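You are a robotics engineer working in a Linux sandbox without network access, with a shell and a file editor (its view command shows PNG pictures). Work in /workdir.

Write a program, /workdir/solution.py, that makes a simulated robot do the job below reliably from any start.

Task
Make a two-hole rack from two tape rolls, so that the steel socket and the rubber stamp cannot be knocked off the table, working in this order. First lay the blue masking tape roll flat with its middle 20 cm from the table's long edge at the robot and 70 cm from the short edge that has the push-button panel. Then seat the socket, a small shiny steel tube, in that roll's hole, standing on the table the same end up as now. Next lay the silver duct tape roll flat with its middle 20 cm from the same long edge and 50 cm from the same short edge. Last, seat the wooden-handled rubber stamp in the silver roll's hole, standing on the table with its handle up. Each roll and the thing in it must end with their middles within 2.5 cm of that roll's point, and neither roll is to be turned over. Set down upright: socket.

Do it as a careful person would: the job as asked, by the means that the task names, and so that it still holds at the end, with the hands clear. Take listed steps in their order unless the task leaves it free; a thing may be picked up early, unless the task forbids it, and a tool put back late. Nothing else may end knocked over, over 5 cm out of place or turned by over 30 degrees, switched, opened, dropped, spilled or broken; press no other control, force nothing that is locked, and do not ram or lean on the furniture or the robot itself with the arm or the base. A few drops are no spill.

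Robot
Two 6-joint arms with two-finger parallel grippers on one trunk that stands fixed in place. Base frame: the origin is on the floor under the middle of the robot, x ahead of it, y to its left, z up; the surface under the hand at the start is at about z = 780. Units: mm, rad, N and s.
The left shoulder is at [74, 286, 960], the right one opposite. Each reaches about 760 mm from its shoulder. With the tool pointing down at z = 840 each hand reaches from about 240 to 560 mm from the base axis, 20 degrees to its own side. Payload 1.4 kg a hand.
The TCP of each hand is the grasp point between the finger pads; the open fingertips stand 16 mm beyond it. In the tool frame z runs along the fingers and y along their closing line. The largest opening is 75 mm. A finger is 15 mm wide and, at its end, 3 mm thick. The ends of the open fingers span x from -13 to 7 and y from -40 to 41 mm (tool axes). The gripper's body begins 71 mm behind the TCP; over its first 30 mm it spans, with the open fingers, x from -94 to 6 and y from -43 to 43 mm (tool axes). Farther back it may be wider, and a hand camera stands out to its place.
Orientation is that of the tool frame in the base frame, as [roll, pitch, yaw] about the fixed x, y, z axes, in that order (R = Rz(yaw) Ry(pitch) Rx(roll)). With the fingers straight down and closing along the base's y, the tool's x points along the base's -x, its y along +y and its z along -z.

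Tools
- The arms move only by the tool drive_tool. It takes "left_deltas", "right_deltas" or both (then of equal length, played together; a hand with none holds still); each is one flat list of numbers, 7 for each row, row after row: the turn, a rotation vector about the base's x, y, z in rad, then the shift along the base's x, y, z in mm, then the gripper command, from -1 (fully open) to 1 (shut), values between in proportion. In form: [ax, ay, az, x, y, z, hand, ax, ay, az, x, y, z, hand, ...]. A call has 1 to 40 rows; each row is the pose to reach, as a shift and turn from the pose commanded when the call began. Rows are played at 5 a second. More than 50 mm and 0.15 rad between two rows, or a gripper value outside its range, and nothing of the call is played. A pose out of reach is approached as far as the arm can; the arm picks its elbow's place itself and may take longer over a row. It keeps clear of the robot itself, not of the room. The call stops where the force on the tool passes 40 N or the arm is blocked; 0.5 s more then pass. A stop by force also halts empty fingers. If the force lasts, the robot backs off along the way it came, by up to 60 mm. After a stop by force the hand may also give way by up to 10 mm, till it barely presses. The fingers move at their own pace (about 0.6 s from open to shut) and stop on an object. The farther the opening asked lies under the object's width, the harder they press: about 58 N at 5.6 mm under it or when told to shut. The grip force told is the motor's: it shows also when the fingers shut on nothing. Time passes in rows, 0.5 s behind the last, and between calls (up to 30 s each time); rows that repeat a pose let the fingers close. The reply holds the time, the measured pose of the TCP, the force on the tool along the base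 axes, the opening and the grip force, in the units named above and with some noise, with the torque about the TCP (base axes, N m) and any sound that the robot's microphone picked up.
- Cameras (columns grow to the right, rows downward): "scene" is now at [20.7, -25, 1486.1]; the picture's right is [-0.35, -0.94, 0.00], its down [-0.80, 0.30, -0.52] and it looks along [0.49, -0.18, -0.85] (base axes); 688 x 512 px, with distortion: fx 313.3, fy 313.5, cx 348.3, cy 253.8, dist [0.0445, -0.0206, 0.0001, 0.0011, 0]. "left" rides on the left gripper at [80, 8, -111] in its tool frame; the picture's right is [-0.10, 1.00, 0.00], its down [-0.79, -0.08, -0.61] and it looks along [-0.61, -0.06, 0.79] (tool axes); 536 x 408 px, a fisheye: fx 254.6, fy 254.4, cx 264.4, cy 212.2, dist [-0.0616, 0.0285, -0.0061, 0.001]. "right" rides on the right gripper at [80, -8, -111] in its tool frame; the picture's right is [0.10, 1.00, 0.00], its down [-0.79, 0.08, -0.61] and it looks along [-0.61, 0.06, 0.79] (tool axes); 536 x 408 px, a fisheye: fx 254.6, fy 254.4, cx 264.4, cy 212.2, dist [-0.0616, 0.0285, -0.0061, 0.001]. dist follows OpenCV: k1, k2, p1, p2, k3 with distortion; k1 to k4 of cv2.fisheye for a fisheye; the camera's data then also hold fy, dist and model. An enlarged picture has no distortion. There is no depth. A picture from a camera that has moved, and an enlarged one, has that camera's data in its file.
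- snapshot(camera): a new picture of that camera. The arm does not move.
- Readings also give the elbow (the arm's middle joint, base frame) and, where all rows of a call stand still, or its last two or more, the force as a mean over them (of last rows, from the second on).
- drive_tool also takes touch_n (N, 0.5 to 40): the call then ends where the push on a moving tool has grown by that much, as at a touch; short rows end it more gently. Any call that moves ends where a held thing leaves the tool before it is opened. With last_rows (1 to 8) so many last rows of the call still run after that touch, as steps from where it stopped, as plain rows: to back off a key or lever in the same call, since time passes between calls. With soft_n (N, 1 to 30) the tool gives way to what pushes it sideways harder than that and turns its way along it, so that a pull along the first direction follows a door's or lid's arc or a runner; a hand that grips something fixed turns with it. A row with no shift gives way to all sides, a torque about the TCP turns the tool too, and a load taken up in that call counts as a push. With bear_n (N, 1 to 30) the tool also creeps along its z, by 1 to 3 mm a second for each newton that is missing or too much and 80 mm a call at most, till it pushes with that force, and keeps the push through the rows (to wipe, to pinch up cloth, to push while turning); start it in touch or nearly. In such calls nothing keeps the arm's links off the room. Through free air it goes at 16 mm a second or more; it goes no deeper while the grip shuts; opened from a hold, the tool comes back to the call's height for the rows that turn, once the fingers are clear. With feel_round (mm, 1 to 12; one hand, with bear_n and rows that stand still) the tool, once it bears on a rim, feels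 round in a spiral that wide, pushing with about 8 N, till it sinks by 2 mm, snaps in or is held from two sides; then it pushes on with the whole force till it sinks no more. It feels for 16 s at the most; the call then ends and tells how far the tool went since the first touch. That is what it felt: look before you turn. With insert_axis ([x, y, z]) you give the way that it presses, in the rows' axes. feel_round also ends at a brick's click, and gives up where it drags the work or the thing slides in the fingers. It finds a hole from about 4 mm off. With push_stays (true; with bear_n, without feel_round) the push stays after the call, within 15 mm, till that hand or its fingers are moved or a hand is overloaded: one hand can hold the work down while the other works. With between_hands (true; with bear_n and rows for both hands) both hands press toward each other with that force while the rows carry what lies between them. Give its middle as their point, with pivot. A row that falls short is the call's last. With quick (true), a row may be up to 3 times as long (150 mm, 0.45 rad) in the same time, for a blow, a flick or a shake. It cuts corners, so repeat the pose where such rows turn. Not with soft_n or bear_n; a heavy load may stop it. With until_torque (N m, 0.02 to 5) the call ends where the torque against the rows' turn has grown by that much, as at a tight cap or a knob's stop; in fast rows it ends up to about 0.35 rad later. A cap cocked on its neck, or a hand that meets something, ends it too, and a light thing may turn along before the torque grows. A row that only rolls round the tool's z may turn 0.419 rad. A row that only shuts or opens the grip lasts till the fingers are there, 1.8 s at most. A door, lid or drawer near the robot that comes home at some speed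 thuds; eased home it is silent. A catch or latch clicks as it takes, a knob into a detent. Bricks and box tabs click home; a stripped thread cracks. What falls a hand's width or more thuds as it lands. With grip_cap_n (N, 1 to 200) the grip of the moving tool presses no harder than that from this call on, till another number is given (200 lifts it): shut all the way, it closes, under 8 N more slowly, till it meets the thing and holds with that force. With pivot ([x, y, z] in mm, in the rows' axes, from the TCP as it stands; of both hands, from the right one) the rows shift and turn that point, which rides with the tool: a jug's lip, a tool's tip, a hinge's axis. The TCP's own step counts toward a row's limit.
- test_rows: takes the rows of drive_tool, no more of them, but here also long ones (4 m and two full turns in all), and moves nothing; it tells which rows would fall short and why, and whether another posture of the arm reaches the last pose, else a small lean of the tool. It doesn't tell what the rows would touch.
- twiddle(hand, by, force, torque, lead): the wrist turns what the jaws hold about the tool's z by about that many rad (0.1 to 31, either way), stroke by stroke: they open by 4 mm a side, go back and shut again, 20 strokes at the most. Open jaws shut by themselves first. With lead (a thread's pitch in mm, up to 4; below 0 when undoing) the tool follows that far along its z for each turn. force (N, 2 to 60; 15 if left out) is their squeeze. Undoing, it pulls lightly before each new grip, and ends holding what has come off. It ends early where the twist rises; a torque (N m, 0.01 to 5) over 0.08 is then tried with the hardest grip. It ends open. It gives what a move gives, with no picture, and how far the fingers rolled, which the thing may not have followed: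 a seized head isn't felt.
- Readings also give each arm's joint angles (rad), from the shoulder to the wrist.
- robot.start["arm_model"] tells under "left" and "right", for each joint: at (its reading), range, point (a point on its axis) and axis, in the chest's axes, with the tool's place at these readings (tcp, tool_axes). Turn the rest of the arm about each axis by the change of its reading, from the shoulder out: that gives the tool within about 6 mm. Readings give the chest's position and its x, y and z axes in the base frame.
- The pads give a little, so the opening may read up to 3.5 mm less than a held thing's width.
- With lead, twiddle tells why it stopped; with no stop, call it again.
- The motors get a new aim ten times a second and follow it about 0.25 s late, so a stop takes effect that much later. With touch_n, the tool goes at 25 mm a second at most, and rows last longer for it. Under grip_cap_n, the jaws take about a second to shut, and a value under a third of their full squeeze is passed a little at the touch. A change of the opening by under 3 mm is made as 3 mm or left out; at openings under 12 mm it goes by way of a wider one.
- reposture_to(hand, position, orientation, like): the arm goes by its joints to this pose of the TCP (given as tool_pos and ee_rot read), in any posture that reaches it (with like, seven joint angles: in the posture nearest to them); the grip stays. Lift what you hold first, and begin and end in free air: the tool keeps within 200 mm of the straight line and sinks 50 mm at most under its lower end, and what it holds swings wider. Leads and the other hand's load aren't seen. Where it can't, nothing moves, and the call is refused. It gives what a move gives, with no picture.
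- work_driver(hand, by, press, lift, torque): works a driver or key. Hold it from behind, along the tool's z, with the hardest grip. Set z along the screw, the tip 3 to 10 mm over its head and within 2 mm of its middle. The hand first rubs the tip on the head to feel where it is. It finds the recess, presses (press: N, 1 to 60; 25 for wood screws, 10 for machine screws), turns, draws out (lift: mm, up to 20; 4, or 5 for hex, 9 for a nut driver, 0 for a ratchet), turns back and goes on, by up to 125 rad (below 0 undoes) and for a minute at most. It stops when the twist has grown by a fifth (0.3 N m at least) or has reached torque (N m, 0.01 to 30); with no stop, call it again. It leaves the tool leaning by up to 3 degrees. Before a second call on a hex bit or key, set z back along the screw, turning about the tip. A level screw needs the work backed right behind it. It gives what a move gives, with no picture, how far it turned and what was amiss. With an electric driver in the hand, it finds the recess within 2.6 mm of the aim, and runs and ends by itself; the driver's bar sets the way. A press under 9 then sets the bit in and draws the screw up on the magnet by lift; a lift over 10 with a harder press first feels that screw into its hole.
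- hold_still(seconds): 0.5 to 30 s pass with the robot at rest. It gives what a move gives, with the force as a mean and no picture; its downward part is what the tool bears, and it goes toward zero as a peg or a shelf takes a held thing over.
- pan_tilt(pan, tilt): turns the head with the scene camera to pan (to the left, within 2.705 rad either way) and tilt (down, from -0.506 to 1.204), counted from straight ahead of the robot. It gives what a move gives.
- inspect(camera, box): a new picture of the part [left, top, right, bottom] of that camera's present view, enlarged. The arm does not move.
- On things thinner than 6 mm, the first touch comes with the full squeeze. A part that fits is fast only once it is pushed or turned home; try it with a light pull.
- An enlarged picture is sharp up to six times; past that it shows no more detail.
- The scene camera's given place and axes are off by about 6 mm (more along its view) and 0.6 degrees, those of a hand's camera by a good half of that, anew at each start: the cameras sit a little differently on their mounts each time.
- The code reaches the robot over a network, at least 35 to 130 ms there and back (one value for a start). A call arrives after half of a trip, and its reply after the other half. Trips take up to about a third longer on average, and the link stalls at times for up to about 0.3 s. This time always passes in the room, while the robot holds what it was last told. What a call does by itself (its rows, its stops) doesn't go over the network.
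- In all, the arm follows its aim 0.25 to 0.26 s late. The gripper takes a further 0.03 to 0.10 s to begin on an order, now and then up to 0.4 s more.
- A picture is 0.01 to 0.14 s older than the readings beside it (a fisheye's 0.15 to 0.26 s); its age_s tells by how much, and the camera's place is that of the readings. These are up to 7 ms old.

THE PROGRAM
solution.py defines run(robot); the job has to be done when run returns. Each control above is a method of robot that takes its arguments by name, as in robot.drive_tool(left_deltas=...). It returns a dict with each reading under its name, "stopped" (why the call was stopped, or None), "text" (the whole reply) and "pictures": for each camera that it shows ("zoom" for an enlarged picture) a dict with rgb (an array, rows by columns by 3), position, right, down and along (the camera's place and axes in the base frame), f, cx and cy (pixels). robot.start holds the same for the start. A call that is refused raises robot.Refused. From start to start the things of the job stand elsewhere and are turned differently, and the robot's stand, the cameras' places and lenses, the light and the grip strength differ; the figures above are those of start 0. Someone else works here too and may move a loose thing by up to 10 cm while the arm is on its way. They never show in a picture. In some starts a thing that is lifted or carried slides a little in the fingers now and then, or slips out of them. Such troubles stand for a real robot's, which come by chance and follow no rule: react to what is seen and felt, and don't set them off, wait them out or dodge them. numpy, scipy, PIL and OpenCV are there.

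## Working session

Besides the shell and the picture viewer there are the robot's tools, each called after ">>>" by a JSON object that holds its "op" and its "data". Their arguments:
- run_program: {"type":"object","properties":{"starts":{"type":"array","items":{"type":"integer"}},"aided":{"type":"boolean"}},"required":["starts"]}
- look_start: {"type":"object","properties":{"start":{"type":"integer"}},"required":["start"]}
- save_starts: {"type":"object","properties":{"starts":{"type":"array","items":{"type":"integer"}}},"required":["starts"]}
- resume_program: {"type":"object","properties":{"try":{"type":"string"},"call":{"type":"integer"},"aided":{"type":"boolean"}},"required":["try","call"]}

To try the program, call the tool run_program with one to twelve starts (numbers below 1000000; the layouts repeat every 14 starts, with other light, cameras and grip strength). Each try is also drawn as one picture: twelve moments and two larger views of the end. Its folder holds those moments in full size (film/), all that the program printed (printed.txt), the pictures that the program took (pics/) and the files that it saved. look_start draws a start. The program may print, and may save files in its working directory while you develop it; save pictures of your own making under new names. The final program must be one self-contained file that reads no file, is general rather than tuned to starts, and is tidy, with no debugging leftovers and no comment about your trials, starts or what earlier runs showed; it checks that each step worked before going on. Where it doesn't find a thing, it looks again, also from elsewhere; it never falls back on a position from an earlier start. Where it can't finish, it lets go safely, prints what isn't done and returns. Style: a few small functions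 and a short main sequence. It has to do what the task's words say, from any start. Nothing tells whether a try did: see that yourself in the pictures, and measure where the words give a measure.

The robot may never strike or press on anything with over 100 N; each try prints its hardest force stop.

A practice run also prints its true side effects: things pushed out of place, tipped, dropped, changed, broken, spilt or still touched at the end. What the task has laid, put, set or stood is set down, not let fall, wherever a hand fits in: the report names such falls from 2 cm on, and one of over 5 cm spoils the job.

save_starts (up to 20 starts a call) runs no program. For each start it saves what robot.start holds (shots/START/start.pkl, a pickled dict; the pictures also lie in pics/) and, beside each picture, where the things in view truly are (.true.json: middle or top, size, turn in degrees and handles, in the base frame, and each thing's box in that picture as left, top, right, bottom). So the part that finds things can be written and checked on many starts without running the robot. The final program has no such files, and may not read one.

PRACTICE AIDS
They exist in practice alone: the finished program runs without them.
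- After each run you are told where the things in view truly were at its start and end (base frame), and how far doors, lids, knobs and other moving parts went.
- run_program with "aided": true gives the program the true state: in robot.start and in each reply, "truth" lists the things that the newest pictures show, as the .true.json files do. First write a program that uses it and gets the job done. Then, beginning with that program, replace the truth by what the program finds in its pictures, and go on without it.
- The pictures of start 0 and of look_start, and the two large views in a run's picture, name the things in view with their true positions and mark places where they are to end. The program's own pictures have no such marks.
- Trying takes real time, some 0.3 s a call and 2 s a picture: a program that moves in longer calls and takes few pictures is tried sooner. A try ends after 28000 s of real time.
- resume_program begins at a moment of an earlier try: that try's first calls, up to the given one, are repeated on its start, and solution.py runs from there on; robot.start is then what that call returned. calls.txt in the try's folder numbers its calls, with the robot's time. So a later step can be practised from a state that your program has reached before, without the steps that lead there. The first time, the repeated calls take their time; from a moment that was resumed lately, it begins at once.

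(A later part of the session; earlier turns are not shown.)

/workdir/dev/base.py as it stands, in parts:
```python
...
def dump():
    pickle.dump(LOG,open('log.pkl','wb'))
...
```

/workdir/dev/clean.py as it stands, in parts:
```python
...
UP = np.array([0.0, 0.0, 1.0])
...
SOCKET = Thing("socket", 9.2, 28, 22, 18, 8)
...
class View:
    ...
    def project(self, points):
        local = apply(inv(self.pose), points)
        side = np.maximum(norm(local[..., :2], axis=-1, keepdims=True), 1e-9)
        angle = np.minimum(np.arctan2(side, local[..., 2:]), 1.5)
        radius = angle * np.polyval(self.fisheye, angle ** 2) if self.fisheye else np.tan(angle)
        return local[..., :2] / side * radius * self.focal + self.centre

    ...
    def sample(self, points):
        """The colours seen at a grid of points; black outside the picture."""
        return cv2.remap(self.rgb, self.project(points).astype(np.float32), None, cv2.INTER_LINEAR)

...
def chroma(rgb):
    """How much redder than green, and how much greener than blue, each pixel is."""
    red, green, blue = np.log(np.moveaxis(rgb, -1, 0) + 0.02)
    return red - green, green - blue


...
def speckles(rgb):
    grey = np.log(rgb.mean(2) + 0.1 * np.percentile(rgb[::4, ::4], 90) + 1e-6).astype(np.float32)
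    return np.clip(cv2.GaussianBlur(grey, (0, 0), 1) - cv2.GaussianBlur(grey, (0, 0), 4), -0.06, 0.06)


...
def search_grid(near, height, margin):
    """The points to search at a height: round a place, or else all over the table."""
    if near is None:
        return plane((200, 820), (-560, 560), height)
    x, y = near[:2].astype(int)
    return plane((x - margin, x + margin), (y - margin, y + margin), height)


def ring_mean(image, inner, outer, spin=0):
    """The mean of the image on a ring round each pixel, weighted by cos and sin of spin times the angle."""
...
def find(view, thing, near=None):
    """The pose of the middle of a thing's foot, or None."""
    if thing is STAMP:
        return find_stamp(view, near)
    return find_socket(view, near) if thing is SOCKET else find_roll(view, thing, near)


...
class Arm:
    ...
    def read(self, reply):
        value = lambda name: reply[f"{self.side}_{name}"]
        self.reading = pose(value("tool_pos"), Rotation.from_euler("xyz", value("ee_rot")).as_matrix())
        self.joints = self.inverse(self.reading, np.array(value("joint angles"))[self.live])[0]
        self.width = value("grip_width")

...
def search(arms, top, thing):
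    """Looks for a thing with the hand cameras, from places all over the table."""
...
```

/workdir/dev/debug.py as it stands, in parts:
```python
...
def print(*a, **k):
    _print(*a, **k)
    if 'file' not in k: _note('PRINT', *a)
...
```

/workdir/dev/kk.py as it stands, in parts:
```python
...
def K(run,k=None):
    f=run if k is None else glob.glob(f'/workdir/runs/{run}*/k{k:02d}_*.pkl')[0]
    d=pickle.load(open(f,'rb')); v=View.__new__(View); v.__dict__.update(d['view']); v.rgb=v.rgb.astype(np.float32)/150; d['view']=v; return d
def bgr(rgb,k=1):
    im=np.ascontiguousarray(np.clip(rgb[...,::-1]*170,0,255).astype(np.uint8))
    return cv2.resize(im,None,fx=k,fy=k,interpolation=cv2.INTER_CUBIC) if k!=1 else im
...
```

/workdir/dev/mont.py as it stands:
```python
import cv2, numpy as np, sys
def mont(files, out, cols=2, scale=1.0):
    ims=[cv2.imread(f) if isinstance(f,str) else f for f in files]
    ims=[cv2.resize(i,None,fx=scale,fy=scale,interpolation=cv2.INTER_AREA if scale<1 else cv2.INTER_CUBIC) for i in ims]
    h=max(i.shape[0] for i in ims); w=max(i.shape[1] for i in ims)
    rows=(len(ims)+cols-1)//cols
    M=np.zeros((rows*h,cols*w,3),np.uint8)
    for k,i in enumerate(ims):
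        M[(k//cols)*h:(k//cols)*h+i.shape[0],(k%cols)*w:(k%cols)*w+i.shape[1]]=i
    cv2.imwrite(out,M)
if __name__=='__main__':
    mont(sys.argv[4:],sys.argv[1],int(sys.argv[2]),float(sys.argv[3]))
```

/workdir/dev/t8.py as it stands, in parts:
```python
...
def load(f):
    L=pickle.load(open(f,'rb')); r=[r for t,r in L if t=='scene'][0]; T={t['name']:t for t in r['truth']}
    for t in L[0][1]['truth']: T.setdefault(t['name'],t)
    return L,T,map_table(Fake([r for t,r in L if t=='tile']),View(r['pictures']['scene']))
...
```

```bash
cd /workdir; for s in 0 3 5 8; do echo == $s; grep -E "BLANK|SEARCHED|PRINT| find |PLAN" runs/016_start$s/notes.txt | cut -c1-210; done | head -150
```

```text
== 0
[22 t=25] BLANK blue masking tape roll [ 339.  -324.2  780. ] tilt 0.0 head -0
[24 t=40]   find blue masking tape roll None near None true [338.0, -340.0, 792.0] tilt 0 yaw -30.0 z [780.0, 805.0] 0.8s
[26 t=47]   find blue masking tape roll None near None true [338.0, -340.0, 792.0] tilt 0 yaw -30.0 z [780.0, 805.0] 0.7s
[28 t=53]   find blue masking tape roll None near None true [338.0, -340.0, 792.0] tilt 0 yaw -30.0 z [780.0, 805.0] 0.7s
[30 t=60]   find blue masking tape roll None near None true [338.0, -340.0, 792.0] tilt 0 yaw -30.0 z [780.0, 805.0] 0.7s
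[32 t=66]   find blue masking tape roll None near None true [338.0, -340.0, 792.0] tilt 0 yaw -30.0 z [780.0, 805.0] 0.6s
[36 t=80]   find blue masking tape roll [ 338.9 -324.   780. ] tilt 0.0 head -0 near None true [338.0, -340.0, 792.0] tilt 0 yaw -30.0 z [780.0, 805.0] 0.7s
[38 t=90] SEARCHED blue masking tape roll [ 338.9 -324.   780. ] tilt 0.0 head -0 true [338.0, -340.0, 792.0] tilt 0 yaw -30.0 z [780.0, 805.0]
[38 t=90] PLAN blue masking tape roll right [ 329.3 -370.3  801. ] tilt 25.0 head -5 -> [ 473.  -211.4  801. ] tilt 25.0 head 19 6.3s
[41 t=102]   find blue masking tape roll [ 338.5 -324.3  780. ] tilt 0.0 head -0 near [ 338.9 -324.   780. ] true [338.0, -340.0, 792.0] tilt 0 yaw -30.0 z [780.0, 805.0] 0.1s
[43 t=106]   find blue masking tape roll [ 338.5 -324.4  780. ] tilt 0.0 head -0 near [ 338.9 -324.   780. ] true [338.0, -340.0, 792.0] tilt 0 yaw -30.0 z [780.0, 805.0] 0.1s
[49 t=114]   find blue masking tape roll [ 338.2 -326.   780. ] tilt 0.0 head -0 near [ 338.9 -324.   780. ] true [336.0, -342.0, 793.0] tilt 1 yaw -27.0 z [780.0, 806.0] 0.1s
[77 t=145] BLANK socket [ 295. -196.  780.] tilt 0.0 head -0
[79 t=157]   find socket [573.5 195.2 780. ] tilt 0.0 head -0 near None true [293.0, -210.0, 794.0] tilt 0 yaw -99.0 z [780.0, 808.0] 0.9s
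[81 t=166] SEARCHED socket [573.5 195.2 780. ] tilt 0.0 head -0 true [293.0, -210.0, 794.0] tilt 0 yaw -99.0 z [780.0, 808.0]
[81 t=166] PLAN socket left [573.5 195.2 802. ] tilt 45.0 head -26 -> [ 463.8 -163.3  802. ] tilt 45.0 head -49 1.7s
[84 t=177]   find socket [575.1 196.1 780. ] tilt 0.0 head -0 near [573.5 195.2 780. ] true [293.0, -210.0, 794.0] tilt 0 yaw -99.0 z [780.0, 808.0] 0.0s
[87 t=181]   find socket [564.9 200.2 780. ] tilt 0.0 head -0 near [573.5 195.2 780. ] true [293.0, -210.0, 794.0] tilt 0 yaw -99.0 z [780.0, 808.0] 0.0s
[97 t=201] PRINT the left hand does not get to its place
[105 t=202] PLAN socket right [ 295. -196.  802.] tilt 25.0 head 24 -> [ 463.9 -163.3  802. ] tilt 25.0 head 19 1.8s
[108 t=220]   find socket [ 294.2 -195.6  780. ] tilt 0.0 head -0 near [ 295. -196.  780.] true [293.0, -210.0, 794.0] tilt 0 yaw -99.0 z [780.0, 808.0] 0.0s
[110 t=224]   find socket [ 294.  -196.1  780. ] tilt 0.0 head -0 near [ 295. -196.  780.] true [293.0, -210.0, 794.0] tilt 0 yaw -99.0 z [780.0, 808.0] 0.0s
[121 t=236]   find blue masking tape roll [ 463.6 -163.5  780. ] tilt 0.0 head -0 near [ 463.9 -163.3  780. ] true [463.0, -178.0, 792.0] tilt 0 yaw -4.0 z [780.0, 805.0] 0.1s
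[147 t=264] BLANK silver duct tape roll [349.  163.5 780. ] tilt 0.0 head -0
[149 t=275]   find silver duct tape roll [349.6 164.  780. ] tilt 0.0 head -0 near None true [346.0, 151.0, 804.0] tilt 0 yaw 148.0 z [780.0, 828.0] 0.6s
[151 t=285] SEARCHED silver duct tape roll [349.6 164.  780. ] tilt 0.0 head -0 true [346.0, 151.0, 804.0] tilt 0 yaw 148.0 z [780.0, 828.0]
[151 t=285] PLAN silver duct tape roll left [324.2 123.1 814. ] tilt 25.0 head -25 -> [432.9  -1.8 814. ] tilt 25.0 head -33 2.8s
[154 t=298]   find silver duct tape roll [349.4 163.9 780. ] tilt 0.0 head -0 near [349.6 164.  780. ] true [346.0, 151.0, 804.0] tilt 0 yaw 148.0 z [780.0, 828.0] 0.1s
[156 t=302]   find silver duct tape roll [349.7 163.8 780. ] tilt 0.0 head -0 near [349.6 164.  780. ] true [346.0, 151.0, 804.0] tilt 0 yaw 148.0 z [780.0, 828.0] 0.1s
[159 t=307]   find silver duct tape roll [353.3 160.9 780. ] tilt 0.0 head -0 near [349.6 164.  780. ] true [344.0, 150.0, 806.0] tilt 2 yaw 150.0 z [779.0, 833.0] 0.1s
[187 t=340] BLANK rubber stamp [ 684.3 -114.6  780. ] tilt 0.0 head 91
[189 t=350]   find rubber stamp [ 672.4 -101.5  780. ] tilt 0.0 head -6 near None true [681.0, -128.0, 819.0] tilt 0 yaw -90.0 z [780.0, 858.0] 0.2s
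[191 t=360] SEARCHED rubber stamp [ 672.4 -101.5  780. ] tilt 0.0 head -6 true [681.0, -128.0, 819.0] tilt 0 yaw -90.0 z [780.0, 858.0]
[191 t=360] PLAN rubber stamp right [ 672.4 -101.5  841. ] tilt 52.0 head 18 -> [460.4  34.2 841. ] tilt 52.0 head 40 2.4s
[194 t=372]   find rubber stamp [ 684.1 -114.5  780. ] tilt 0.0 head 90 near [ 672.4 -101.5  780. ] true [681.0, -128.0, 819.0] tilt 0 yaw -90.0 z [780.0, 858.0] 0.2s
[200 t=387] PRINT the rubber stamp is no longer where it was
[208 t=388] PLAN rubber stamp right [ 684.3 -114.6  841. ] tilt 52.0 head 31 -> [460.4  34.2 841. ] tilt 52.0 head 40 2.4s
[211 t=407]   find rubber stamp [ 684. -114.  780.] tilt 0.0 head 88 near [ 684.3 -114.6  780. ] true [681.0, -128.0, 819.0] tilt 0 yaw -90.0 z [780.0, 858.0] 0.1s
[213 t=411]   find rubber stamp [ 683.9 -114.4  780. ] tilt 0.0 head -92 near [ 684.3 -114.6  780. ] true [681.0, -128.0, 819.0] tilt 0 yaw -90.0 z [780.0, 858.0] 0.2s
[228 t=428]   find silver duct tape roll [460.4  34.7 780. ] tilt 0.0 head -0 near [460.4  34.2 780. ] true [456.0, 21.0, 804.0] tilt 0 yaw 143.0 z [780.0, 828.0] 0.0s
[258 t=460] PRINT The rack is complete.
== 3
[22 t=24] BLANK blue masking tape roll [ 438.  -253.6  780. ] tilt 0.0 head -0
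[24 t=40]   find blue masking tape roll None near None true [435.0, -252.0, 792.0] tilt 0 yaw 76.0 z [780.0, 805.0] 0.7s
[26 t=47]   find blue masking tape roll None near None true [435.0, -252.0, 792.0] tilt 0 yaw 76.0 z [780.0, 805.0] 0.7s
[28 t=54]   find blue masking tape roll None near None true [435.0, -252.0, 792.0] tilt 0 yaw 76.0 z [780.0, 805.0] 0.7s
[30 t=60]   find blue masking tape roll None near None true [435.0, -252.0, 792.0] tilt 0 yaw 76.0 z [780.0, 805.0] 0.7s
[32 t=67]   find blue masking tape roll None near None true [435.0, -252.0, 792.0] tilt 0 yaw 76.0 z [780.0, 805.0] 0.7s
[36 t=82]   find blue masking tape roll [ 438.1 -253.3  780. ] tilt 0.0 head -0 near None true [435.0, -252.0, 792.0] tilt 0 yaw 76.0 z [780.0, 805.0] 0.7s
[38 t=91] SEARCHED blue masking tape roll [ 438.1 -253.3  780. ] tilt 0.0 head -0 true [435.0, -252.0, 792.0] tilt 0 yaw 76.0 z [780.0, 805.0]
[38 t=91] PLAN blue masking tape roll right [ 438.3 -300.7  801. ] tilt 25.0 head 7 -> [ 524.  -180.1  801. ] tilt 25.0 head 20 5.7s
[41 t=103]   find blue masking tape roll [ 438.3 -253.4  780. ] tilt 0.0 head -0 near [ 438.1 -253.3  780. ] true [435.0, -252.0, 792.0] tilt 0 yaw 76.0 z [780.0, 805.0] 0.1s
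[43 t=108]   find blue masking tape roll [ 438.3 -253.3  780. ] tilt 0.0 head -0 near [ 438.1 -253.3  780. ] true [435.0, -252.0, 792.0] tilt 0 yaw 76.0 z [780.0, 805.0] 0.1s
[47 t=114]   find blue masking tape roll [ 439. -253.  780.] tilt 0.0 head -0 near [ 438.1 -253.3  780. ] true [435.0, -252.0, 793.0] tilt 0 yaw 76.0 z [780.0, 806.0] 0.1s
[79 t=149] BLANK socket [418.3  58.1 780. ] tilt 0.0 head -0
[81 t=161]   find socket [416.7  59.6 780. ] tilt 0.0 head -0 near None true [415.0, 59.0, 794.0] tilt 0 yaw 28.0 z [780.0, 808.0] 0.9s
[83 t=171] SEARCHED socket [416.7  59.6 780. ] tilt 0.0 head -0 true [415.0, 59.0, 794.0] tilt 0 yaw 28.0 z [780.0, 808.0]
[83 t=171] PLAN socket right [416.7  59.6 802. ] tilt 25.0 head 45 -> [ 513.  -133.1  802. ] tilt 25.0 head 20 1.4s
[87 t=184]   find socket [418.2  57.8 780. ] tilt 0.0 head -0 near [416.7  59.6 780. ] true [415.0, 59.0, 794.0] tilt 0 yaw 28.0 z [780.0, 808.0] 0.0s
[89 t=188]   find socket [418.8  58.5 780. ] tilt 0.0 head -0 near [416.7  59.6 780. ] true [415.0, 59.0, 794.0] tilt 0 yaw 28.0 z [780.0, 808.0] 0.0s
[102 t=203]   find blue masking tape roll [ 513.2 -133.   780. ] tilt 0.0 head -0 near [ 513.  -133.1  780. ] true [509.0, -132.0, 792.0] tilt 0 yaw 94.0 z [780.0, 805.0] 0.0s
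[129 t=232] BLANK silver duct tape roll [438.9 230.  780. ] tilt 0.0 head -0
[131 t=243]   find silver duct tape roll [438.5 229.7 780. ] tilt 0.0 head -0 near None true [435.0, 231.0, 804.0] tilt 0 yaw -73.0 z [780.0, 828.0] 0.8s
[133 t=253] SEARCHED silver duct tape roll [438.5 229.7 780. ] tilt 0.0 head -0 true [435.0, 231.0, 804.0] tilt 0 yaw -73.0 z [780.0, 828.0]
[133 t=253] PLAN silver duct tape roll left [424.3 183.7 814. ] tilt 25.0 head -11 -> [486.6  26.1 814. ] tilt 25.0 head -27 3.8s
[136 t=266]   find silver duct tape roll [438.8 229.8 780. ] tilt 0.0 head -0 near [438.5 229.7 780. ] true [435.0, 231.0, 804.0] tilt 0 yaw -73.0 z [780.0, 828.0] 0.1s
[140 t=273]   find silver duct tape roll [438.9 229.8 780. ] tilt 0.0 head -0 near [438.5 229.7 780. ] true [435.0, 231.0, 804.0] tilt 0 yaw -73.0 z [780.0, 828.0] 0.1s
[144 t=279]   find silver duct tape roll [441.  228.3 780. ] tilt 0.0 head -0 near [438.5 229.7 780. ] true [433.0, 230.0, 806.0] tilt 2 yaw -71.0 z [780.0, 832.0] 0.1s
[172 t=314] BLANK rubber stamp [705.5 -90.5 780. ] tilt 0.0 head 90
[174 t=327]   find rubber stamp [711.9 -97.6 780. ] tilt 0.0 head 113 near None true [701.0, -88.0, 819.0] tilt 0 yaw -90.0 z [780.0, 858.0] 0.2s
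[176 t=336] SEARCHED rubber stamp [711.9 -97.6 780. ] tilt 0.0 head 113 true [701.0, -88.0, 819.0] tilt 0 yaw -90.0 z [780.0, 858.0]
[176 t=336] PLAN rubber stamp right [711.9 -97.6 841. ] tilt 64.0 head -11 -> [506.8  65.3 841. ] tilt 64.0 head 39 2.9s
[180 t=352]   find rubber stamp [705.2 -90.2 780. ] tilt 0.0 head 91 near [711.9 -97.6 780. ] true [701.0, -88.0, 819.0] tilt 0 yaw -90.0 z [780.0, 858.0] 0.1s
[182 t=355]   find rubber stamp [705.2 -90.8 780. ] tilt 0.0 head 90 near [711.9 -97.6 780. ] true [701.0, -88.0, 819.0] tilt 0 yaw -90.0 z [780.0, 858.0] 0.2s
[196 t=371]   find silver duct tape roll [507.7  65.3 780. ] tilt 0.0 head -0 near [506.8  65.3 780. ] true [504.0, 66.0, 804.0] tilt 0 yaw -91.0 z [780.0, 828.0] 0.1s
[227 t=405] PRINT The rack is complete.
== 5
[22 t=23] BLANK blue masking tape roll [ 507.2 -202.1  780. ] tilt 0.0 head -0
[24 t=38]   find blue masking tape roll None near None true [507.0, -202.0, 792.0] tilt 0 yaw 17.0 z [780.0, 805.0] 0.7s
[26 t=44]   find blue masking tape roll None near None true [507.0, -202.0, 792.0] tilt 0 yaw 17.0 z [780.0, 805.0] 0.7s
[28 t=50]   find blue masking tape roll None near None true [507.0, -202.0, 792.0] tilt 0 yaw 17.0 z [780.0, 805.0] 0.7s
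[30 t=56]   find blue masking tape roll None near None true [507.0, -202.0, 792.0] tilt 0 yaw 17.0 z [780.0, 805.0] 0.6s
[32 t=63]   find blue masking tape roll None near None true [507.0, -202.0, 792.0] tilt 0 yaw 17.0 z [780.0, 805.0] 0.7s
[36 t=77]   find blue masking tape roll [ 505.8 -203.1  780. ] tilt 0.0 head -0 near None true [507.0, -202.0, 792.0] tilt 0 yaw 17.0 z [780.0, 805.0] 0.7s
[38 t=86] SEARCHED blue masking tape roll [ 505.8 -203.1  780. ] tilt 0.0 head -0 true [507.0, -202.0, 792.0] tilt 0 yaw 17.0 z [780.0, 805.0]
[38 t=86] PLAN blue masking tape roll right [ 510.3 -250.3  801. ] tilt 25.0 head 12 -> [ 566.7 -227.4  801. ] tilt 25.0 head 13 6.4s
[41 t=101]   find blue masking tape roll [ 507.  -202.4  780. ] tilt 0.0 head -0 near [ 505.8 -203.1  780. ] true [507.0, -202.0, 792.0] tilt 0 yaw 17.0 z [780.0, 805.0] 0.1s
[43 t=106]   find blue masking tape roll None near [ 505.8 -203.1  780. ] true [473.0, -290.0, 792.0] tilt 0 yaw 14.0 z [780.0, 805.0] 0.1s
[49 t=120] PRINT the blue masking tape roll is no longer where it was
[57 t=121] PLAN blue masking tape roll right [ 468.5 -337.4  801. ] tilt 25.0 head 1 -> [ 566.4 -227.5  801. ] tilt 25.0 head 13 3.5s
[60 t=137]   find blue masking tape roll [ 472.8 -290.5  780. ] tilt 0.0 head -0 near [ 473.  -290.3  780. ] true [473.0, -290.0, 792.0] tilt 0 yaw 14.0 z [780.0, 805.0] 0.1s
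[62 t=141]   find blue masking tape roll [ 472.8 -290.5  780. ] tilt 0.0 head -0 near [ 473.  -290.3  780. ] true [473.0, -290.0, 792.0] tilt 0 yaw 14.0 z [780.0, 805.0] 0.1s
[65 t=145]   find blue masking tape roll [ 471.7 -291.1  780. ] tilt 0.0 head -0 near [ 473.  -290.3  780. ] true [470.0, -291.0, 793.0] tilt 1 yaw 18.0 z [780.0, 807.0] 0.1s
[93 t=175] BLANK socket [489.2 -62.1 780. ] tilt 0.0 head -0
[95 t=186]   find socket [666.2 182.  780. ] tilt 0.0 head -0 near None true [488.0, -62.0, 794.0] tilt 0 yaw -61.0 z [780.0, 808.0] 0.9s
[97 t=196] SEARCHED socket [666.2 182.  780. ] tilt 0.0 head -0 true [488.0, -62.0, 794.0] tilt 0 yaw -61.0 z [780.0, 808.0]
[97 t=196] PLAN socket left [666.2 182.  802. ] tilt 58.0 head -25 -> [ 560.1 -181.   802. ] tilt 58.0 head -44 3.1s
[100 t=208]   find socket [656.7 189.1 780. ] tilt 0.0 head -0 near [666.2 182.  780. ] true [488.0, -62.0, 794.0] tilt 0 yaw -61.0 z [780.0, 808.0] 0.0s
[102 t=211]   find socket None near [666.2 182.  780. ] true [488.0, -62.0, 794.0] tilt 0 yaw -61.0 z [780.0, 808.0] 0.0s
[108 t=226] PRINT the socket is no longer where it was
[116 t=227] PLAN socket right [489.3 -62.1 802. ] tilt 25.0 head 29 -> [ 560.2 -181.1  802. ] tilt 25.0 head 13 2.3s
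[119 t=246]   find socket [488.4 -62.4 780. ] tilt 0.0 head -0 near [489.3 -62.1 780. ] true [488.0, -62.0, 794.0] tilt 0 yaw -61.0 z [780.0, 808.0] 0.0s
[121 t=250]   find socket [488.7 -62.3 780. ] tilt 0.0 head -0 near [489.3 -62.1 780. ] true [488.0, -62.0, 794.0] tilt 0 yaw -61.0 z [780.0, 808.0] 0.0s
[135 t=265]   find blue masking tape roll [ 560.2 -181.3  780. ] tilt 0.0 head -0 near [ 560.2 -181.1  780. ] true [560.0, -181.0, 792.0] tilt 0 yaw 29.0 z [780.0, 805.0] 0.1s
[161 t=292] BLANK silver duct tape roll [463.6 192.4 780. ] tilt 0.0 head -0
[163 t=305]   find silver duct tape roll [463.7 192.8 780. ] tilt 0.0 head -0 near None true [461.0, 192.0, 804.0] tilt 0 yaw 130.0 z [780.0, 828.0] 0.9s
[165 t=314] SEARCHED silver duct tape roll [463.7 192.8 780. ] tilt 0.0 head -0 true [461.0, 192.0, 804.0] tilt 0 yaw 130.0 z [780.0, 828.0]
[165 t=314] PLAN silver duct tape roll left [443.3 148.8 814. ] tilt 35.0 head -15 -> [531.4 -18.2 814. ] tilt 35.0 head -29 4.8s
[168 t=328]   find silver duct tape roll [463.5 192.7 780. ] tilt 0.0 head -0 near [463.7 192.8 780. ] true [461.0, 192.0, 804.0] tilt 0 yaw 130.0 z [780.0, 828.0] 0.1s
[170 t=332]   find silver duct tape roll [463.8 192.6 780. ] tilt 0.0 head -0 near [463.7 192.8 780. ] true [461.0, 192.0, 804.0] tilt 0 yaw 130.0 z [780.0, 828.0] 0.1s
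[174 t=338]   find silver duct tape roll [463.4 192.5 780. ] tilt 0.0 head -0 near [463.7 192.8 780. ] true [458.0, 192.0, 805.0] tilt 1 yaw 134.0 z [780.0, 829.0] 0.1s
[202 t=371] BLANK rubber stamp [698.8 -33.9 780. ] tilt 0.0 head 90
[204 t=383]   find rubber stamp [705.1 -36.2 780. ] tilt 0.0 head 115 near None true [697.0, -33.0, 819.0] tilt 0 yaw -90.0 z [780.0, 858.0] 0.3s
[206 t=392] SEARCHED rubber stamp [705.1 -36.2 780. ] tilt 0.0 head 115 true [697.0, -33.0, 819.0] tilt 0 yaw -90.0 z [780.0, 858.0]
[206 t=392] PLAN rubber stamp right [705.1 -36.2 841. ] tilt 64.0 head 22 -> [561.   17.1 841. ] tilt 64.0 head 32 3.1s
[210 t=407]   find rubber stamp [698.5 -33.7 780. ] tilt 0.0 head 88 near [705.1 -36.2 780. ] true [697.0, -33.0, 819.0] tilt 0 yaw -90.0 z [780.0, 858.0] 0.2s
[212 t=410]   find rubber stamp [697.6 -34.  780. ] tilt 0.0 head 89 near [705.1 -36.2 780. ] true [697.0, -33.0, 819.0] tilt 0 yaw -90.0 z [780.0, 858.0] 0.2s
[227 t=425]   find silver duct tape roll [561.   17.2 780. ] tilt 0.0 head -0 near [561.   17.1 780. ] true [558.0, 17.0, 804.0] tilt 0 yaw 119.0 z [780.0, 828.0] 0.1s
[241 t=438]   find silver duct tape roll [561.2  17.1 780. ] tilt 0.0 head -0 near [561.   17.1 780. ] true [558.0, 17.0, 804.0] tilt 0 yaw 119.0 z [780.0, 828.0] 0.1s
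[272 t=471] PRINT The rack is complete.
== 8
[22 t=25] BLANK blue masking tape roll [ 481.5 -254.9  780. ] tilt 0.0 head -0
[24 t=40]   find blue masking tape roll None near None true [482.0, -258.0, 792.0] tilt 0 yaw 112.0 z [780.0, 805.0] 0.7s
[26 t=46]   find blue masking tape roll None near None true [482.0, -258.0, 792.0] tilt 0 yaw 112.0 z [780.0, 805.0] 0.7s
[28 t=52]   find blue masking tape roll None near None true [482.0, -258.0, 792.0] tilt 0 yaw 112.0 z [780.0, 805.0] 0.7s
[30 t=58]   find blue masking tape roll None near None true [482.0, -258.0, 792.0] tilt 0 yaw 112.0 z [780.0, 805.0] 0.7s
[32 t=65]   find blue masking tape roll None near None true [482.0, -258.0, 792.0] tilt 0 yaw 112.0 z [780.0, 805.0] 0.7s
[36 t=79]   find blue masking tape roll [ 480.9 -254.5  780. ] tilt 0.0 head -0 near None true [482.0, -258.0, 792.0] tilt 0 yaw 112.0 z [780.0, 805.0] 0.7s
[38 t=88] SEARCHED blue masking tape roll [ 480.9 -254.5  780. ] tilt 0.0 head -0 true [482.0, -258.0, 792.0] tilt 0 yaw 112.0 z [780.0, 805.0]
[38 t=88] PLAN blue masking tape roll right [ 480.4 -301.8  801. ] tilt 25.0 head 6 -> [ 516.9 -225.6  801. ] tilt 25.0 head 15 6.2s
[41 t=101]   find blue masking tape roll [ 481.6 -254.6  780. ] tilt 0.0 head -0 near [ 480.9 -254.5  780. ] true [482.0, -258.0, 792.0] tilt 0 yaw 112.0 z [780.0, 805.0] 0.1s
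[43 t=106]   find blue masking tape roll [ 481.6 -254.6  780. ] tilt 0.0 head -0 near [ 480.9 -254.5  780. ] true [482.0, -258.0, 792.0] tilt 0 yaw 112.0 z [780.0, 805.0] 0.1s
[46 t=112]   find blue masking tape roll [ 482.8 -255.9  780. ] tilt 0.0 head -0 near [ 480.9 -254.5  780. ] true [480.0, -260.0, 794.0] tilt 1 yaw 114.0 z [780.0, 807.0] 0.1s
[74 t=142] BLANK socket [332.4 -83.9 780. ] tilt 0.0 head -0
[76 t=153]   find socket [619.  183.3 780. ] tilt 0.0 head -0 near None true [333.0, -87.0, 794.0] tilt 0 yaw 131.0 z [780.0, 808.0] 0.9s
[78 t=163] SEARCHED socket [619.  183.3 780. ] tilt 0.0 head -0 true [333.0, -87.0, 794.0] tilt 0 yaw 131.0 z [780.0, 808.0]
[78 t=163] PLAN socket left [619.  183.3 802. ] tilt 52.0 head -26 -> [ 510.  -179.7  802. ] tilt 52.0 head -47 2.6s
[81 t=175]   find socket [619.  187.4 780. ] tilt 0.0 head -0 near [619.  183.3 780. ] true [333.0, -87.0, 794.0] tilt 0 yaw 131.0 z [780.0, 808.0] 0.0s
[83 t=178]   find socket [601.7 196.9 780. ] tilt 0.0 head -0 near [619.  183.3 780. ] true [333.0, -87.0, 794.0] tilt 0 yaw 131.0 z [780.0, 808.0] 0.0s
[89 t=191] PRINT the socket is no longer where it was
[97 t=192] PLAN socket right [332.4 -83.9 802. ] tilt 25.0 head 38 -> [ 510.  -179.7  802. ] tilt 25.0 head 15 2.0s
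[100 t=211]   find socket [332.4 -83.9 780. ] tilt 0.0 head -0 near [332.4 -83.9 780. ] true [333.0, -87.0, 794.0] tilt 0 yaw 131.0 z [780.0, 808.0] 0.0s
[102 t=214]   find socket [332.7 -83.8 780. ] tilt 0.0 head -0 near [332.4 -83.9 780. ] true [333.0, -87.0, 794.0] tilt 0 yaw 131.0 z [780.0, 808.0] 0.0s
[116 t=229]   find blue masking tape roll [ 510.3 -179.6  780. ] tilt 0.0 head -0 near [ 510.  -179.7  780. ] true [510.0, -183.0, 792.0] tilt 0 yaw 122.0 z [780.0, 805.0] 0.1s
[144 t=258] BLANK silver duct tape roll [418.8 166.5 780. ] tilt 0.0 head -0
[146 t=270]   find silver duct tape roll [418.7 166.6 780. ] tilt 0.0 head -0 near None true [419.0, 164.0, 804.0] tilt 0 yaw -179.0 z [780.0, 828.0] 0.6s
[148 t=279] SEARCHED silver duct tape roll [418.7 166.6 780. ] tilt 0.0 head -0 true [419.0, 164.0, 804.0] tilt 0 yaw -179.0 z [780.0, 828.0]
[148 t=279] PLAN silver duct tape roll left [396.8 123.8 814. ] tilt 25.0 head -20 -> [480.2 -16.3 814. ] tilt 25.0 head -32 4.4s
[151 t=293]   find silver duct tape roll [419.1 166.4 780. ] tilt 0.0 head -0 near [418.7 166.6 780. ] true [419.0, 164.0, 804.0] tilt 0 yaw -179.0 z [780.0, 828.0] 0.1s
```

```bash
cd /workdir; cat dev/kk.py; grep -B1 "find socket.*near None" runs/016_start{0,5,8,3}/notes.txt | cut -c1-200; sed -n '/\[81 t=166\] PLAN/,/PRINT/p' runs/016_start0/notes.txt | cut -c1-220
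```

```text
import sys,time,pickle,glob; sys.path.insert(0,'/workdir/dev')
import clean
from clean import *
from mont import mont
np.set_printoptions(precision=1,suppress=True,linewidth=220)
NAMES={BLUE:'masking tape',SILVER:'duct tape',SOCKET:'socket',STAMP:'rubber stamp'}
def K(run,k=None):
    f=run if k is None else glob.glob(f'/workdir/runs/{run}*/k{k:02d}_*.pkl')[0]
    d=pickle.load(open(f,'rb')); v=View.__new__(View); v.__dict__.update(d['view']); v.rgb=v.rgb.astype(np.float32)/150; d['view']=v; return d
def bgr(rgb,k=1):
    im=np.ascontiguousarray(np.clip(rgb[...,::-1]*170,0,255).astype(np.uint8))
    return cv2.resize(im,None,fx=k,fy=k,interpolation=cv2.INTER_CUBIC) if k!=1 else im
def heat(a,lo,hi,k=1):
    return cv2.resize(cv2.applyColorMap(np.clip((a-lo)*255/(hi-lo),0,255).astype(np.uint8),cv2.COLORMAP_JET),None,fx=k,fy=k)
runs/016_start0/notes.txt-[79 t=157] look k16 left [321.3 386.1 960. ] tilt 17.6 head 12 error [-0.4 16.1  4.5] [ 4.   0.8 -2.4] w 74.9 1.9s
runs/016_start0/notes.txt:[79 t=157]   find socket [573.5 195.2 780. ] tilt 0.0 head -0 near None true [293.0, -210.0, 794.0] tilt 0 yaw -99.0 z [780.0, 808.0] 0.9s
--
runs/016_start5/notes.txt-[95 t=186] look k19 left [323.6 372.7 958.4] tilt 16.2 head 14 error [1.1 2.9 3.4] [ 1.7  1.  -0.9] w 74.9 2.1s
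runs/016_start5/notes.txt:[95 t=186]   find socket [666.2 182.  780. ] tilt 0.0 head -0 near None true [488.0, -62.0, 794.0] tilt 0 yaw -61.0 z [780.0, 808.0] 0.9s
--
runs/016_start8/notes.txt-[76 t=153] look k16 left [319.  373.3 959.5] tilt 19.5 head 13 error [-2.5  3.9  4.8] [ 1.8 -2.4 -1.3] w 75.0 2.3s
runs/016_start8/notes.txt:[76 t=153]   find socket [619.  183.3 780. ] tilt 0.0 head -0 near None true [333.0, -87.0, 794.0] tilt 0 yaw 131.0 z [780.0, 808.0] 0.9s
--
runs/016_start3/notes.txt-[81 t=161] look k16 left [323.2 372.5 956.2] tilt 19.5 head 14 error [2.3 1.7 4. ] [ 0.6 -2.6 -0.7] w 75.0 2.3s
runs/016_start3/notes.txt:[81 t=161]   find socket [416.7  59.6 780. ] tilt 0.0 head -0 near None true [415.0, 59.0, 794.0] tilt 0 yaw 28.0 z [780.0, 808.0] 0.9s
[81 t=166] PLAN socket left [573.5 195.2 802. ] tilt 45.0 head -26 -> [ 463.8 -163.3  802. ] tilt 45.0 head -49 1.7s
[82 t=169]   grip 48 48.0 0.1 [ 150.3  591.4 1021.1] tilt 11.4 head 73
[83 t=177]   follow left 2 [540.6 212.2 880.5] tilt 45.1 head -26 off [1.5 0.3 1.9] [-0.4  0.1 -0.3] F [0.2, 1.4, 2.1] w 48.0 
[84 t=177] look k17 left [544.6 226.5 881.9] tilt 44.5 head -27 error [ 4.  14.3  1.4] [ 4.2 -1.2 -0.4] w 48.0 1.6s
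[84 t=177]   find socket [575.1 196.1 780. ] tilt 0.0 head -0 near [573.5 195.2 780. ] true [293.0, -210.0, 794.0] tilt 0 yaw -99.0 z [780.0, 808.0] 0.0s
[85 t=180]   follow left 1 [558.9 202.9 829.9] tilt 44.6 head -26 off [-1.9 -0.2 -4. ] [0.1 0.4 0.2] F [-4.6, 0.9, 1.5] w 48.0 
[86 t=181]   follow left 1 [561.7 204.2 833.2] tilt 45.1 head -26 off [ 0.9  1.1 -0.7] [ 0.  -0.1 -0. ] F [-1.4, -0.4, -2.7] w 48.0 
[87 t=181] look k18 left [561.7 201.8 831.1] tilt 45.2 head -26 error [ 4.  11.9 -0.7] [ 4.2 -1.4 -0.4] w 48.0 2.4s
[87 t=181]   find socket [564.9 200.2 780. ] tilt 0.0 head -0 near [573.5 195.2 780. ] true [293.0, -210.0, 794.0] tilt 0 yaw -99.0 z [780.0, 808.0] 0.0s
[88 t=185]   follow left 1 [572.2 199.1 813.9] tilt 47.2 head -26 off [ 7.3 -1.1 11.9] [-0.5 -2.2 -0.1] F [-2.8, -0.2, 3.7] w 48.0 
[89 t=186]   follow left 1 [574.2 197.6 813.2] tilt 47.3 head -26 off [ 9.3 -2.6 11.2] [-0.8 -2.2 -0.5] F [-3.6, -0.3, 5.5] w 48.0 
[90 t=187]   follow left 1 [575.  198.5 812.8] tilt 47.5 head -26 off [10.1 -1.7 10.8] [-0.7 -2.4 -0.4] F [-2.0, 0.8, 6.2] w 48.0 
[91 t=188]   follow left 1 [573.8 195.3 812.2] tilt 47.5 head -26 off [ 8.9 -4.9 10.2] [-0.8 -2.4 -0.3] F [-0.2, 0.1, 7.3] w 48.0 
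[92 t=189]   grip 64.0 64.0 0.7 [574.  196.3 811. ] tilt 47.2 head -26
[93 t=190]   follow left 1 [565.5 198.4 813.4] tilt 44.9 head -26 off [ -8.5   2.1 -12.6] [0.7 2.2 0. ] F [1.9, -1.2, 1.0] w 64.0 
[94 t=192]   follow left 1 [520.  215.8 863.7] tilt 41.1 head -25 off [-24.1   5.5 -24.9] [0.8 6.3 1.4] F [4.0, -1.0, -1.2] w 64.0 
[95 t=194]   follow left 1 [494.2 230.9 974.1] tilt 47.0 head -26 off [-2.1 -1.7  0.3] [0.1 0.2 0. ] F [-0.5, -0.5, -2.1] w 64.0 
[96 t=197]   follow left 1 [ 379.5  299.5 1016.7] tilt 16.8 head -0 off [-0.5 -0.5 -3.3] [-0.2  0.4 -0.2] F [0.5, 0.0, -3.3] w 64.0 
[97 t=201]   follow left 1 [ 149.8  590.4 1022.4] tilt 12.2 head 73 off [-0.2  0.4  2.4] [0.8 0.3 0.6] F [0.8, -1.0, -0.9] w 64.0 
[97 t=201] PRINT the left hand does not get to its place
```

```bash
cd /workdir; cat > dev/t35.py <<'E'
from kk import *
ims=[]
for run,k in (('016_start0',16),('016_start5',19),('016_start8',16),('016_start3',16)):
    d=K(run,k); v=d['view']; p=find(v,SOCKET); im=bgr(v.rgb,1)
    u=v.project(p[:3,3]+28*UP).astype(int); cv2.circle(im,tuple(map(int,u)),12,(0,0,255),1)
    ims.append(im)
cv2.imwrite('/tmp/a.png',np.vstack([np.hstack(ims[:2]),np.hstack(ims[2:])]))
E
python3 dev/t35.py
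```

```text
(no output)
```

View /tmp/a.png

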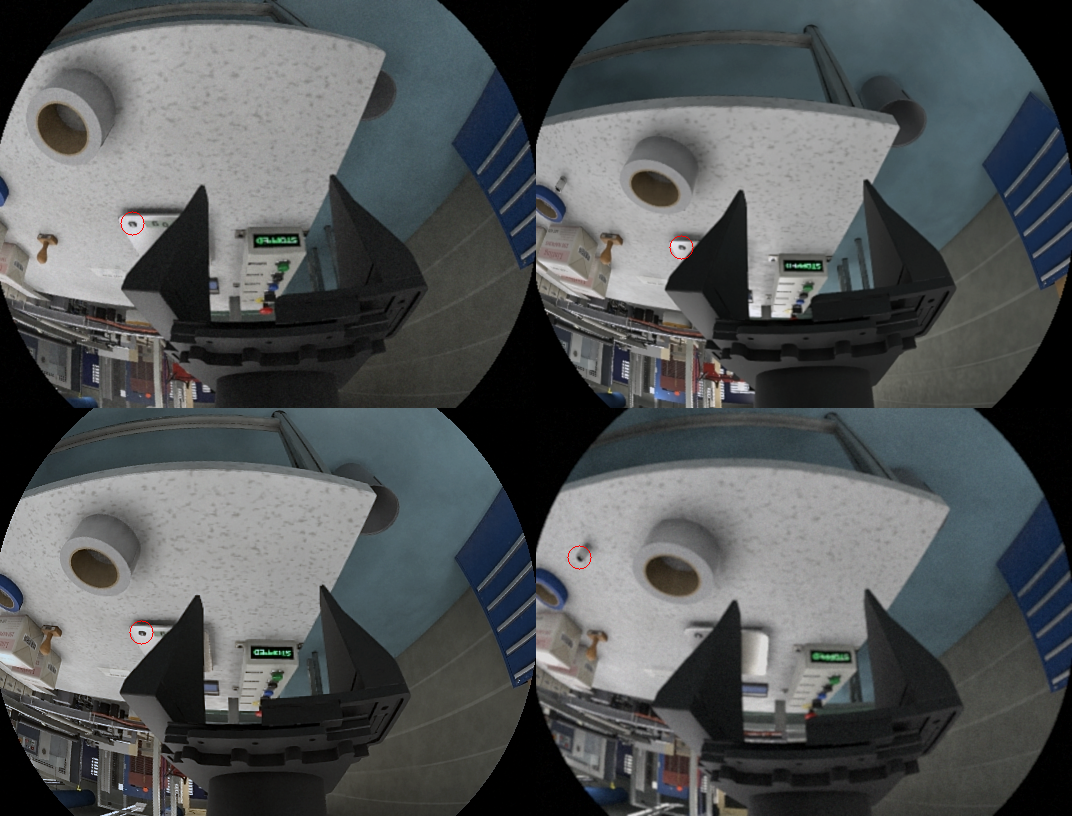

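```bash
cd /workdir; nproc; cat > dev/t36.py <<'E'
from kk import *
from multiprocessing import Pool
def parts(view):
    grid = search_grid(None, SOCKET.height, 30)
    rgb = view.sample(grid)
    grey = cv2.GaussianBlur(np.log(rgb.mean(2) + 0.1), (0, 0), 0.7)
    dx, dy = np.gradient(grey); slope = dx + 1j * dy
    ring = ring_mean(slope ** 2 / (np.abs(slope) ** 2 + 0.03 ** 2), 6, 10, spin=2)
    con = (ring_mean(grey, 12, 18) - ring_mean(grey, -1, 5.5))
    clutter = (np.hypot(*chroma(cv2.GaussianBlur(rgb, (0, 0), 2))) > 0.05) | (rgb.mean(2) < 0.55)
    grain = ndimage.uniform_filter(np.abs(speckles(rgb)), 9)
    share = ring_mean(clutter | (grain < 0.45 * np.median(grain[~clutter])), 11, 28)
    return grid,ring,con,share
def one(f):
    cv2.setNumThreads(1)
    try: d=K(f)
    except Exception as e: return []
    if d['places']['socket'] is None: print('none',f); return []
    s=d['places']['socket'][:2,3]; b=d['places']['blue masking tape roll']
    seated=b is not None and norm(s-b[:2,3])<30
    grid,ring,con,share=parts(d['view']); sc=ring*np.clip(con/0.25,0,1)
    pk=np.argwhere((sc==ndimage.maximum_filter(sc,15))&(sc>0.25))
    return [(f,*grid[i,j,:2],ring[i,j],con[i,j],share[i,j],sc[i,j],int(norm(grid[i,j,:2]-s)<4)*(2 if seated else 1)) for i,j in pk]
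if __name__=='__main__':
    fs=sorted(glob.glob('/workdir/runs/01[1-6]_*/k*_survey.pkl'))
    with Pool(4) as p: r=sum(p.map(one,fs),[])
    pickle.dump(r,open('/tmp/cands.pkl','wb')); print(len(fs),len(r))
E
timeout 560 python3 dev/t36.py
```

```text
2
287 7005
```

```bash
cd /workdir; cat > dev/t37.py <<'E'
import pickle,numpy as np
np.set_printoptions(precision=2,suppress=True,linewidth=200)
r=pickle.load(open('/tmp/cands.pkl','rb'))
f=np.array([x[0][14:-11] for x in r]); a=np.array([x[1:] for x in r],float)
t=a[a[:,6]==1]; print('true',len(t),'sc',np.percentile(t[:,5],[0,5,50,100]),'share',np.percentile(t[:,4],[0,50,90,95,100]),'con',np.percentile(t[:,3],[0,5,50]))
n=a[:,6]==0
for lo,hi in ((0,.1),(.1,.2),(.2,.3),(.3,.4),(.4,.5),(.5,.7),(.7,1.01)):
    m=n&(a[:,4]>=lo)&(a[:,4]<hi)
    o=np.argsort(-a[m,5])[:4]
    print(lo,hi,m.sum(),[(str(f[m][i]),*a[m][i,[0,1]].astype(int).tolist(),round(float(a[m][i,5]),2)) for i in o])
print('seated',np.percentile(a[a[:,6]==2][:,5],[0,5,50]),np.percentile(a[a[:,6]==2][:,4],[0,50,100]))
E
python3 dev/t37.py
```

```text
true 139 sc [0.42 0.58 0.7  0.89] share [-0.    0.04  0.07  0.09  0.11] con [0.29 0.36 0.6 ]
0 0.1 77 [('016_start0/k19', 280, -186, 0.59), ('016_start0/k15', 279, -186, 0.58), ('016_start0/k01', 279, -186, 0.58), ('011_start14/k01', 294, -197, 0.53)]
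0.1 0.2 83 [('012_start32/k01', 724, 412, 0.5), ('016_start8/k19', 317, -77, 0.48), ('016_start8/k01', 317, -77, 0.48), ('016_start8/k15', 317, -77, 0.47)]
0.2 0.3 693 [('015_start48/k36', 802, -193, 0.57), ('015_start48/k04', 798, -192, 0.56), ('015_start48/k01', 798, -192, 0.56), ('015_start48/k12', 798, -192, 0.56)]
0.3 0.4 1643 [('015_start50/k36', 760, -507, 0.55), ('015_start53/k33', 754, -499, 0.55), ('015_start50/k12', 758, -505, 0.53), ('015_start50/k04', 757, -505, 0.53)]
0.4 0.5 952 [('016_start5/k50', 679, 173, 0.61), ('016_start5/k01', 677, 172, 0.6), ('014_start43/k18', 671, 421, 0.52), ('014_start43/k35', 670, 420, 0.52)]
0.5 0.7 1272 [('016_start5/k39', 679, 173, 0.62), ('016_start5/k30', 677, 172, 0.61), ('016_start5/k10', 677, 172, 0.61), ('016_start5/k22', 677, 172, 0.6)]
0.7 1.01 2096 [('011_start19/k05', 681, 162, 0.6), ('011_start19/k01', 681, 162, 0.6), ('011_start19/k09', 681, 162, 0.6), ('016_start0/k47', 456, 36, 0.6)]
seated [0.27 0.31 0.45] [0.37 0.63 0.69]
```

```bash
cd /workdir; cat > dev/t38.py <<'E'
import re,glob,numpy as np
np.set_printoptions(precision=0,suppress=True,linewidth=200)
num=lambda s:np.array([float(x) for x in re.findall(r'-?\d+\.?\d*',s)])
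R={'blue':56,'silv':57.5,'sock':9.2,'rubb':25}
diffs=[]
for f in sorted(glob.glob('runs/0[01]*/notes.txt')):
    L=open(f).read().split('\n'); prev=None; trouble=None; last=None
    for i,l in enumerate(L):
        if 'PRINT' in l and 'no longer' in l: trouble=l.split('PRINT the ')[1][:4]
        if 'PLAN' in l: last=None; n=0
        m=re.search(r'  find (\w{4}).*? (\[.*?\]) tilt.*near (\[.*?\])',l)
        if m:
            n=n+1 if 'n' in dir() else 1
            p=num(m[2])
            if n==2 and last is not None and int(f[5:8])>=11: diffs.append((np.linalg.norm(p-last),m[1],f[5:-10]))
            last=p
        if 'SURVEY' in l:
            cur={}
            for k in L[i+1:i+5]:
                m=re.search(r'\]\s+(\w{4}).*?(\[.*?\]) tilt',k)
                if m: cur[m[1]]=num(m[2])[:2]
            if trouble and prev and trouble in cur and trouble in prev:
                g={o:round(float(np.linalg.norm(cur[o]-cur[trouble])-R[o]-R[trouble])) for o in cur if o!=trouble}
                print(f[5:-10],trouble,prev[trouble],'->',cur[trouble],'moved %.0f'%np.linalg.norm(prev[trouble]-cur[trouble]),'gap',min(g.values()))
            prev=cur; trouble=None
diffs.sort(reverse=True); print(len(diffs),[(round(float(a),1),b,c) for a,b,c in diffs[:14]])
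E
python3 dev/t38.py
```

```text
007_start0 sock [ 445. -155.] -> [ 445. -155.] moved 0 gap -42
007_start0 sock [ 445. -155.] -> [ 445. -155.] moved 0 gap -42
007_start0 sock [ 445. -155.] -> [ 445. -154.] moved 0 gap -42
007_start0 sock [ 445. -154.] -> [ 445. -155.] moved 0 gap -42
007_start0 sock [ 445. -155.] -> [ 445. -154.] moved 0 gap -42
010_start11 blue [ 408. -284.] -> [ 420. -375.] moved 92 gap 338
011_start17 blue [ 446. -259.] -> [ 451. -196.] moved 63 gap 186
011_start22 silv [424. 159.] -> [386. 229.] moved 80 gap 323
011_start23 sock [377.  89.] -> [345.  30.] moved 67 gap 92
011_start24 blue [ 519. -197.] -> [ 547. -138.] moved 65 gap 205
012_start26 blue [ 396. -319.] -> [ 431. -363.] moved 55 gap 302
012_start31 blue [ 506. -143.] -> [ 538. -190.] moved 58 gap 100
012_start32 sock [513. 144.] -> [561. 169.] moved 55 gap 78
012_start35 silv [486. 261.] -> [464. 177.] moved 87 gap 163
014_start40 blue [ 548. -135.] -> [ 475. -155.] moved 75 gap 92
014_start47 blue [ 505. -200.] -> [ 443. -129.] moved 94 gap 17
015_start39 sock [389.  18.] -> [427.  62.] moved 58 gap 138
015_start46 sock [514. 146.] -> [501.  74.] moved 73 gap 144
015_start48 blue [418.   9.] -> [449. -68.] moved 83 gap 178
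015_start50 blue [ 480. -247.] -> [ 430. -222.] moved 56 gap 108
016_start0 rubb [ 684. -115.] -> [ 684. -115.] moved 0 gap 143
016_start5 blue [ 507. -202.] -> [ 473. -290.] moved 95 gap 164
016_start5 sock [489. -62.] -> [489. -62.] moved 0 gap 73
016_start8 sock [332. -84.] -> [332. -84.] moved 0 gap 137
246 [(94.4, 'blue', '014_start47'), (86.7, 'silv', '012_start35'), (79.6, 'silv', '011_start22'), (75.5, 'blue', '014_start40'), (63.4, 'blue', '015_start48'), (63.4, 'blue', '011_start17'), (56.0, 'blue', '015_start50'), (19.7, 'sock', '016_start8'), (17.7, 'sock', '015_start39'), (11.0, 'sock', '016_start0'), (3.2, 'rubb', '016_start8'), (2.1, 'sock', '011_start23'), (1.9, 'sock', '013_start32'), (1.8, 'sock', '011_start18')]
```

```bash
cd /workdir; cat >> dev/t37.py <<'E'
fin=a[:,5]*np.clip(1-2*a[:,4],0,1)
print('true final',np.sort(fin[a[:,6]==1])[:12], f[a[:,6]==1][np.argsort(fin[a[:,6]==1])[:6]])
keep=np.ones(len(a),bool)
for i in np.where(a[:,6]>0)[0]: keep&=~((f==f[i])&(np.linalg.norm(a[:,:2]-a[i,:2],axis=1)<30))
o=[i for i in np.argsort(-fin) if keep[i]][:14]
for i in o: print(f[i],a[i],fin[i].round(2))
E
python3 dev/t37.py | tail -16
```

```text
seated [0.27 0.31 0.45] [0.37 0.63 0.69]
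true final [0.39 0.41 0.41 0.43 0.43 0.46 0.48 0.5  0.5  0.51 0.55 0.55] ['013_start30/k01' '012_start30/k01' '012_start30/k05' '014_start44/k09' '014_start44/k01' '012_start29/k01']
012_start32/k01 [724.   412.     0.5    0.66   0.2    0.5    0.  ] 0.31
011_start23/k16 [612.   457.     0.49   0.77   0.2    0.49   0.  ] 0.29
011_start23/k21 [612.   457.     0.49   0.75   0.2    0.49   0.  ] 0.29
011_start23/k05 [612.   457.     0.49   0.75   0.2    0.49   0.  ] 0.29
012_start37/k18 [634.   464.     0.52   0.75   0.22   0.52   0.  ] 0.29
012_start32/k15 [725.   413.     0.49   0.69   0.21   0.49   0.  ] 0.29
011_start25/k18 [682.   417.     0.52   0.74   0.23   0.52   0.  ] 0.28
012_start32/k05 [724.   413.     0.5    0.73   0.22   0.5    0.  ] 0.28
011_start23/k01 [612.   457.     0.49   0.74   0.22   0.49   0.  ] 0.28
012_start32/k20 [725.   413.     0.49   0.69   0.21   0.49   0.  ] 0.28
012_start37/k13 [634.   464.     0.52   0.76   0.24   0.52   0.  ] 0.28
012_start32/k07 [724.   412.     0.49   0.66   0.22   0.49   0.  ] 0.28
015_start48/k36 [ 802.   -193.      0.57    0.65    0.26    0.57    0.  ] 0.28
012_start37/k05 [633.   463.     0.52   0.78   0.24   0.52   0.  ] 0.27
```

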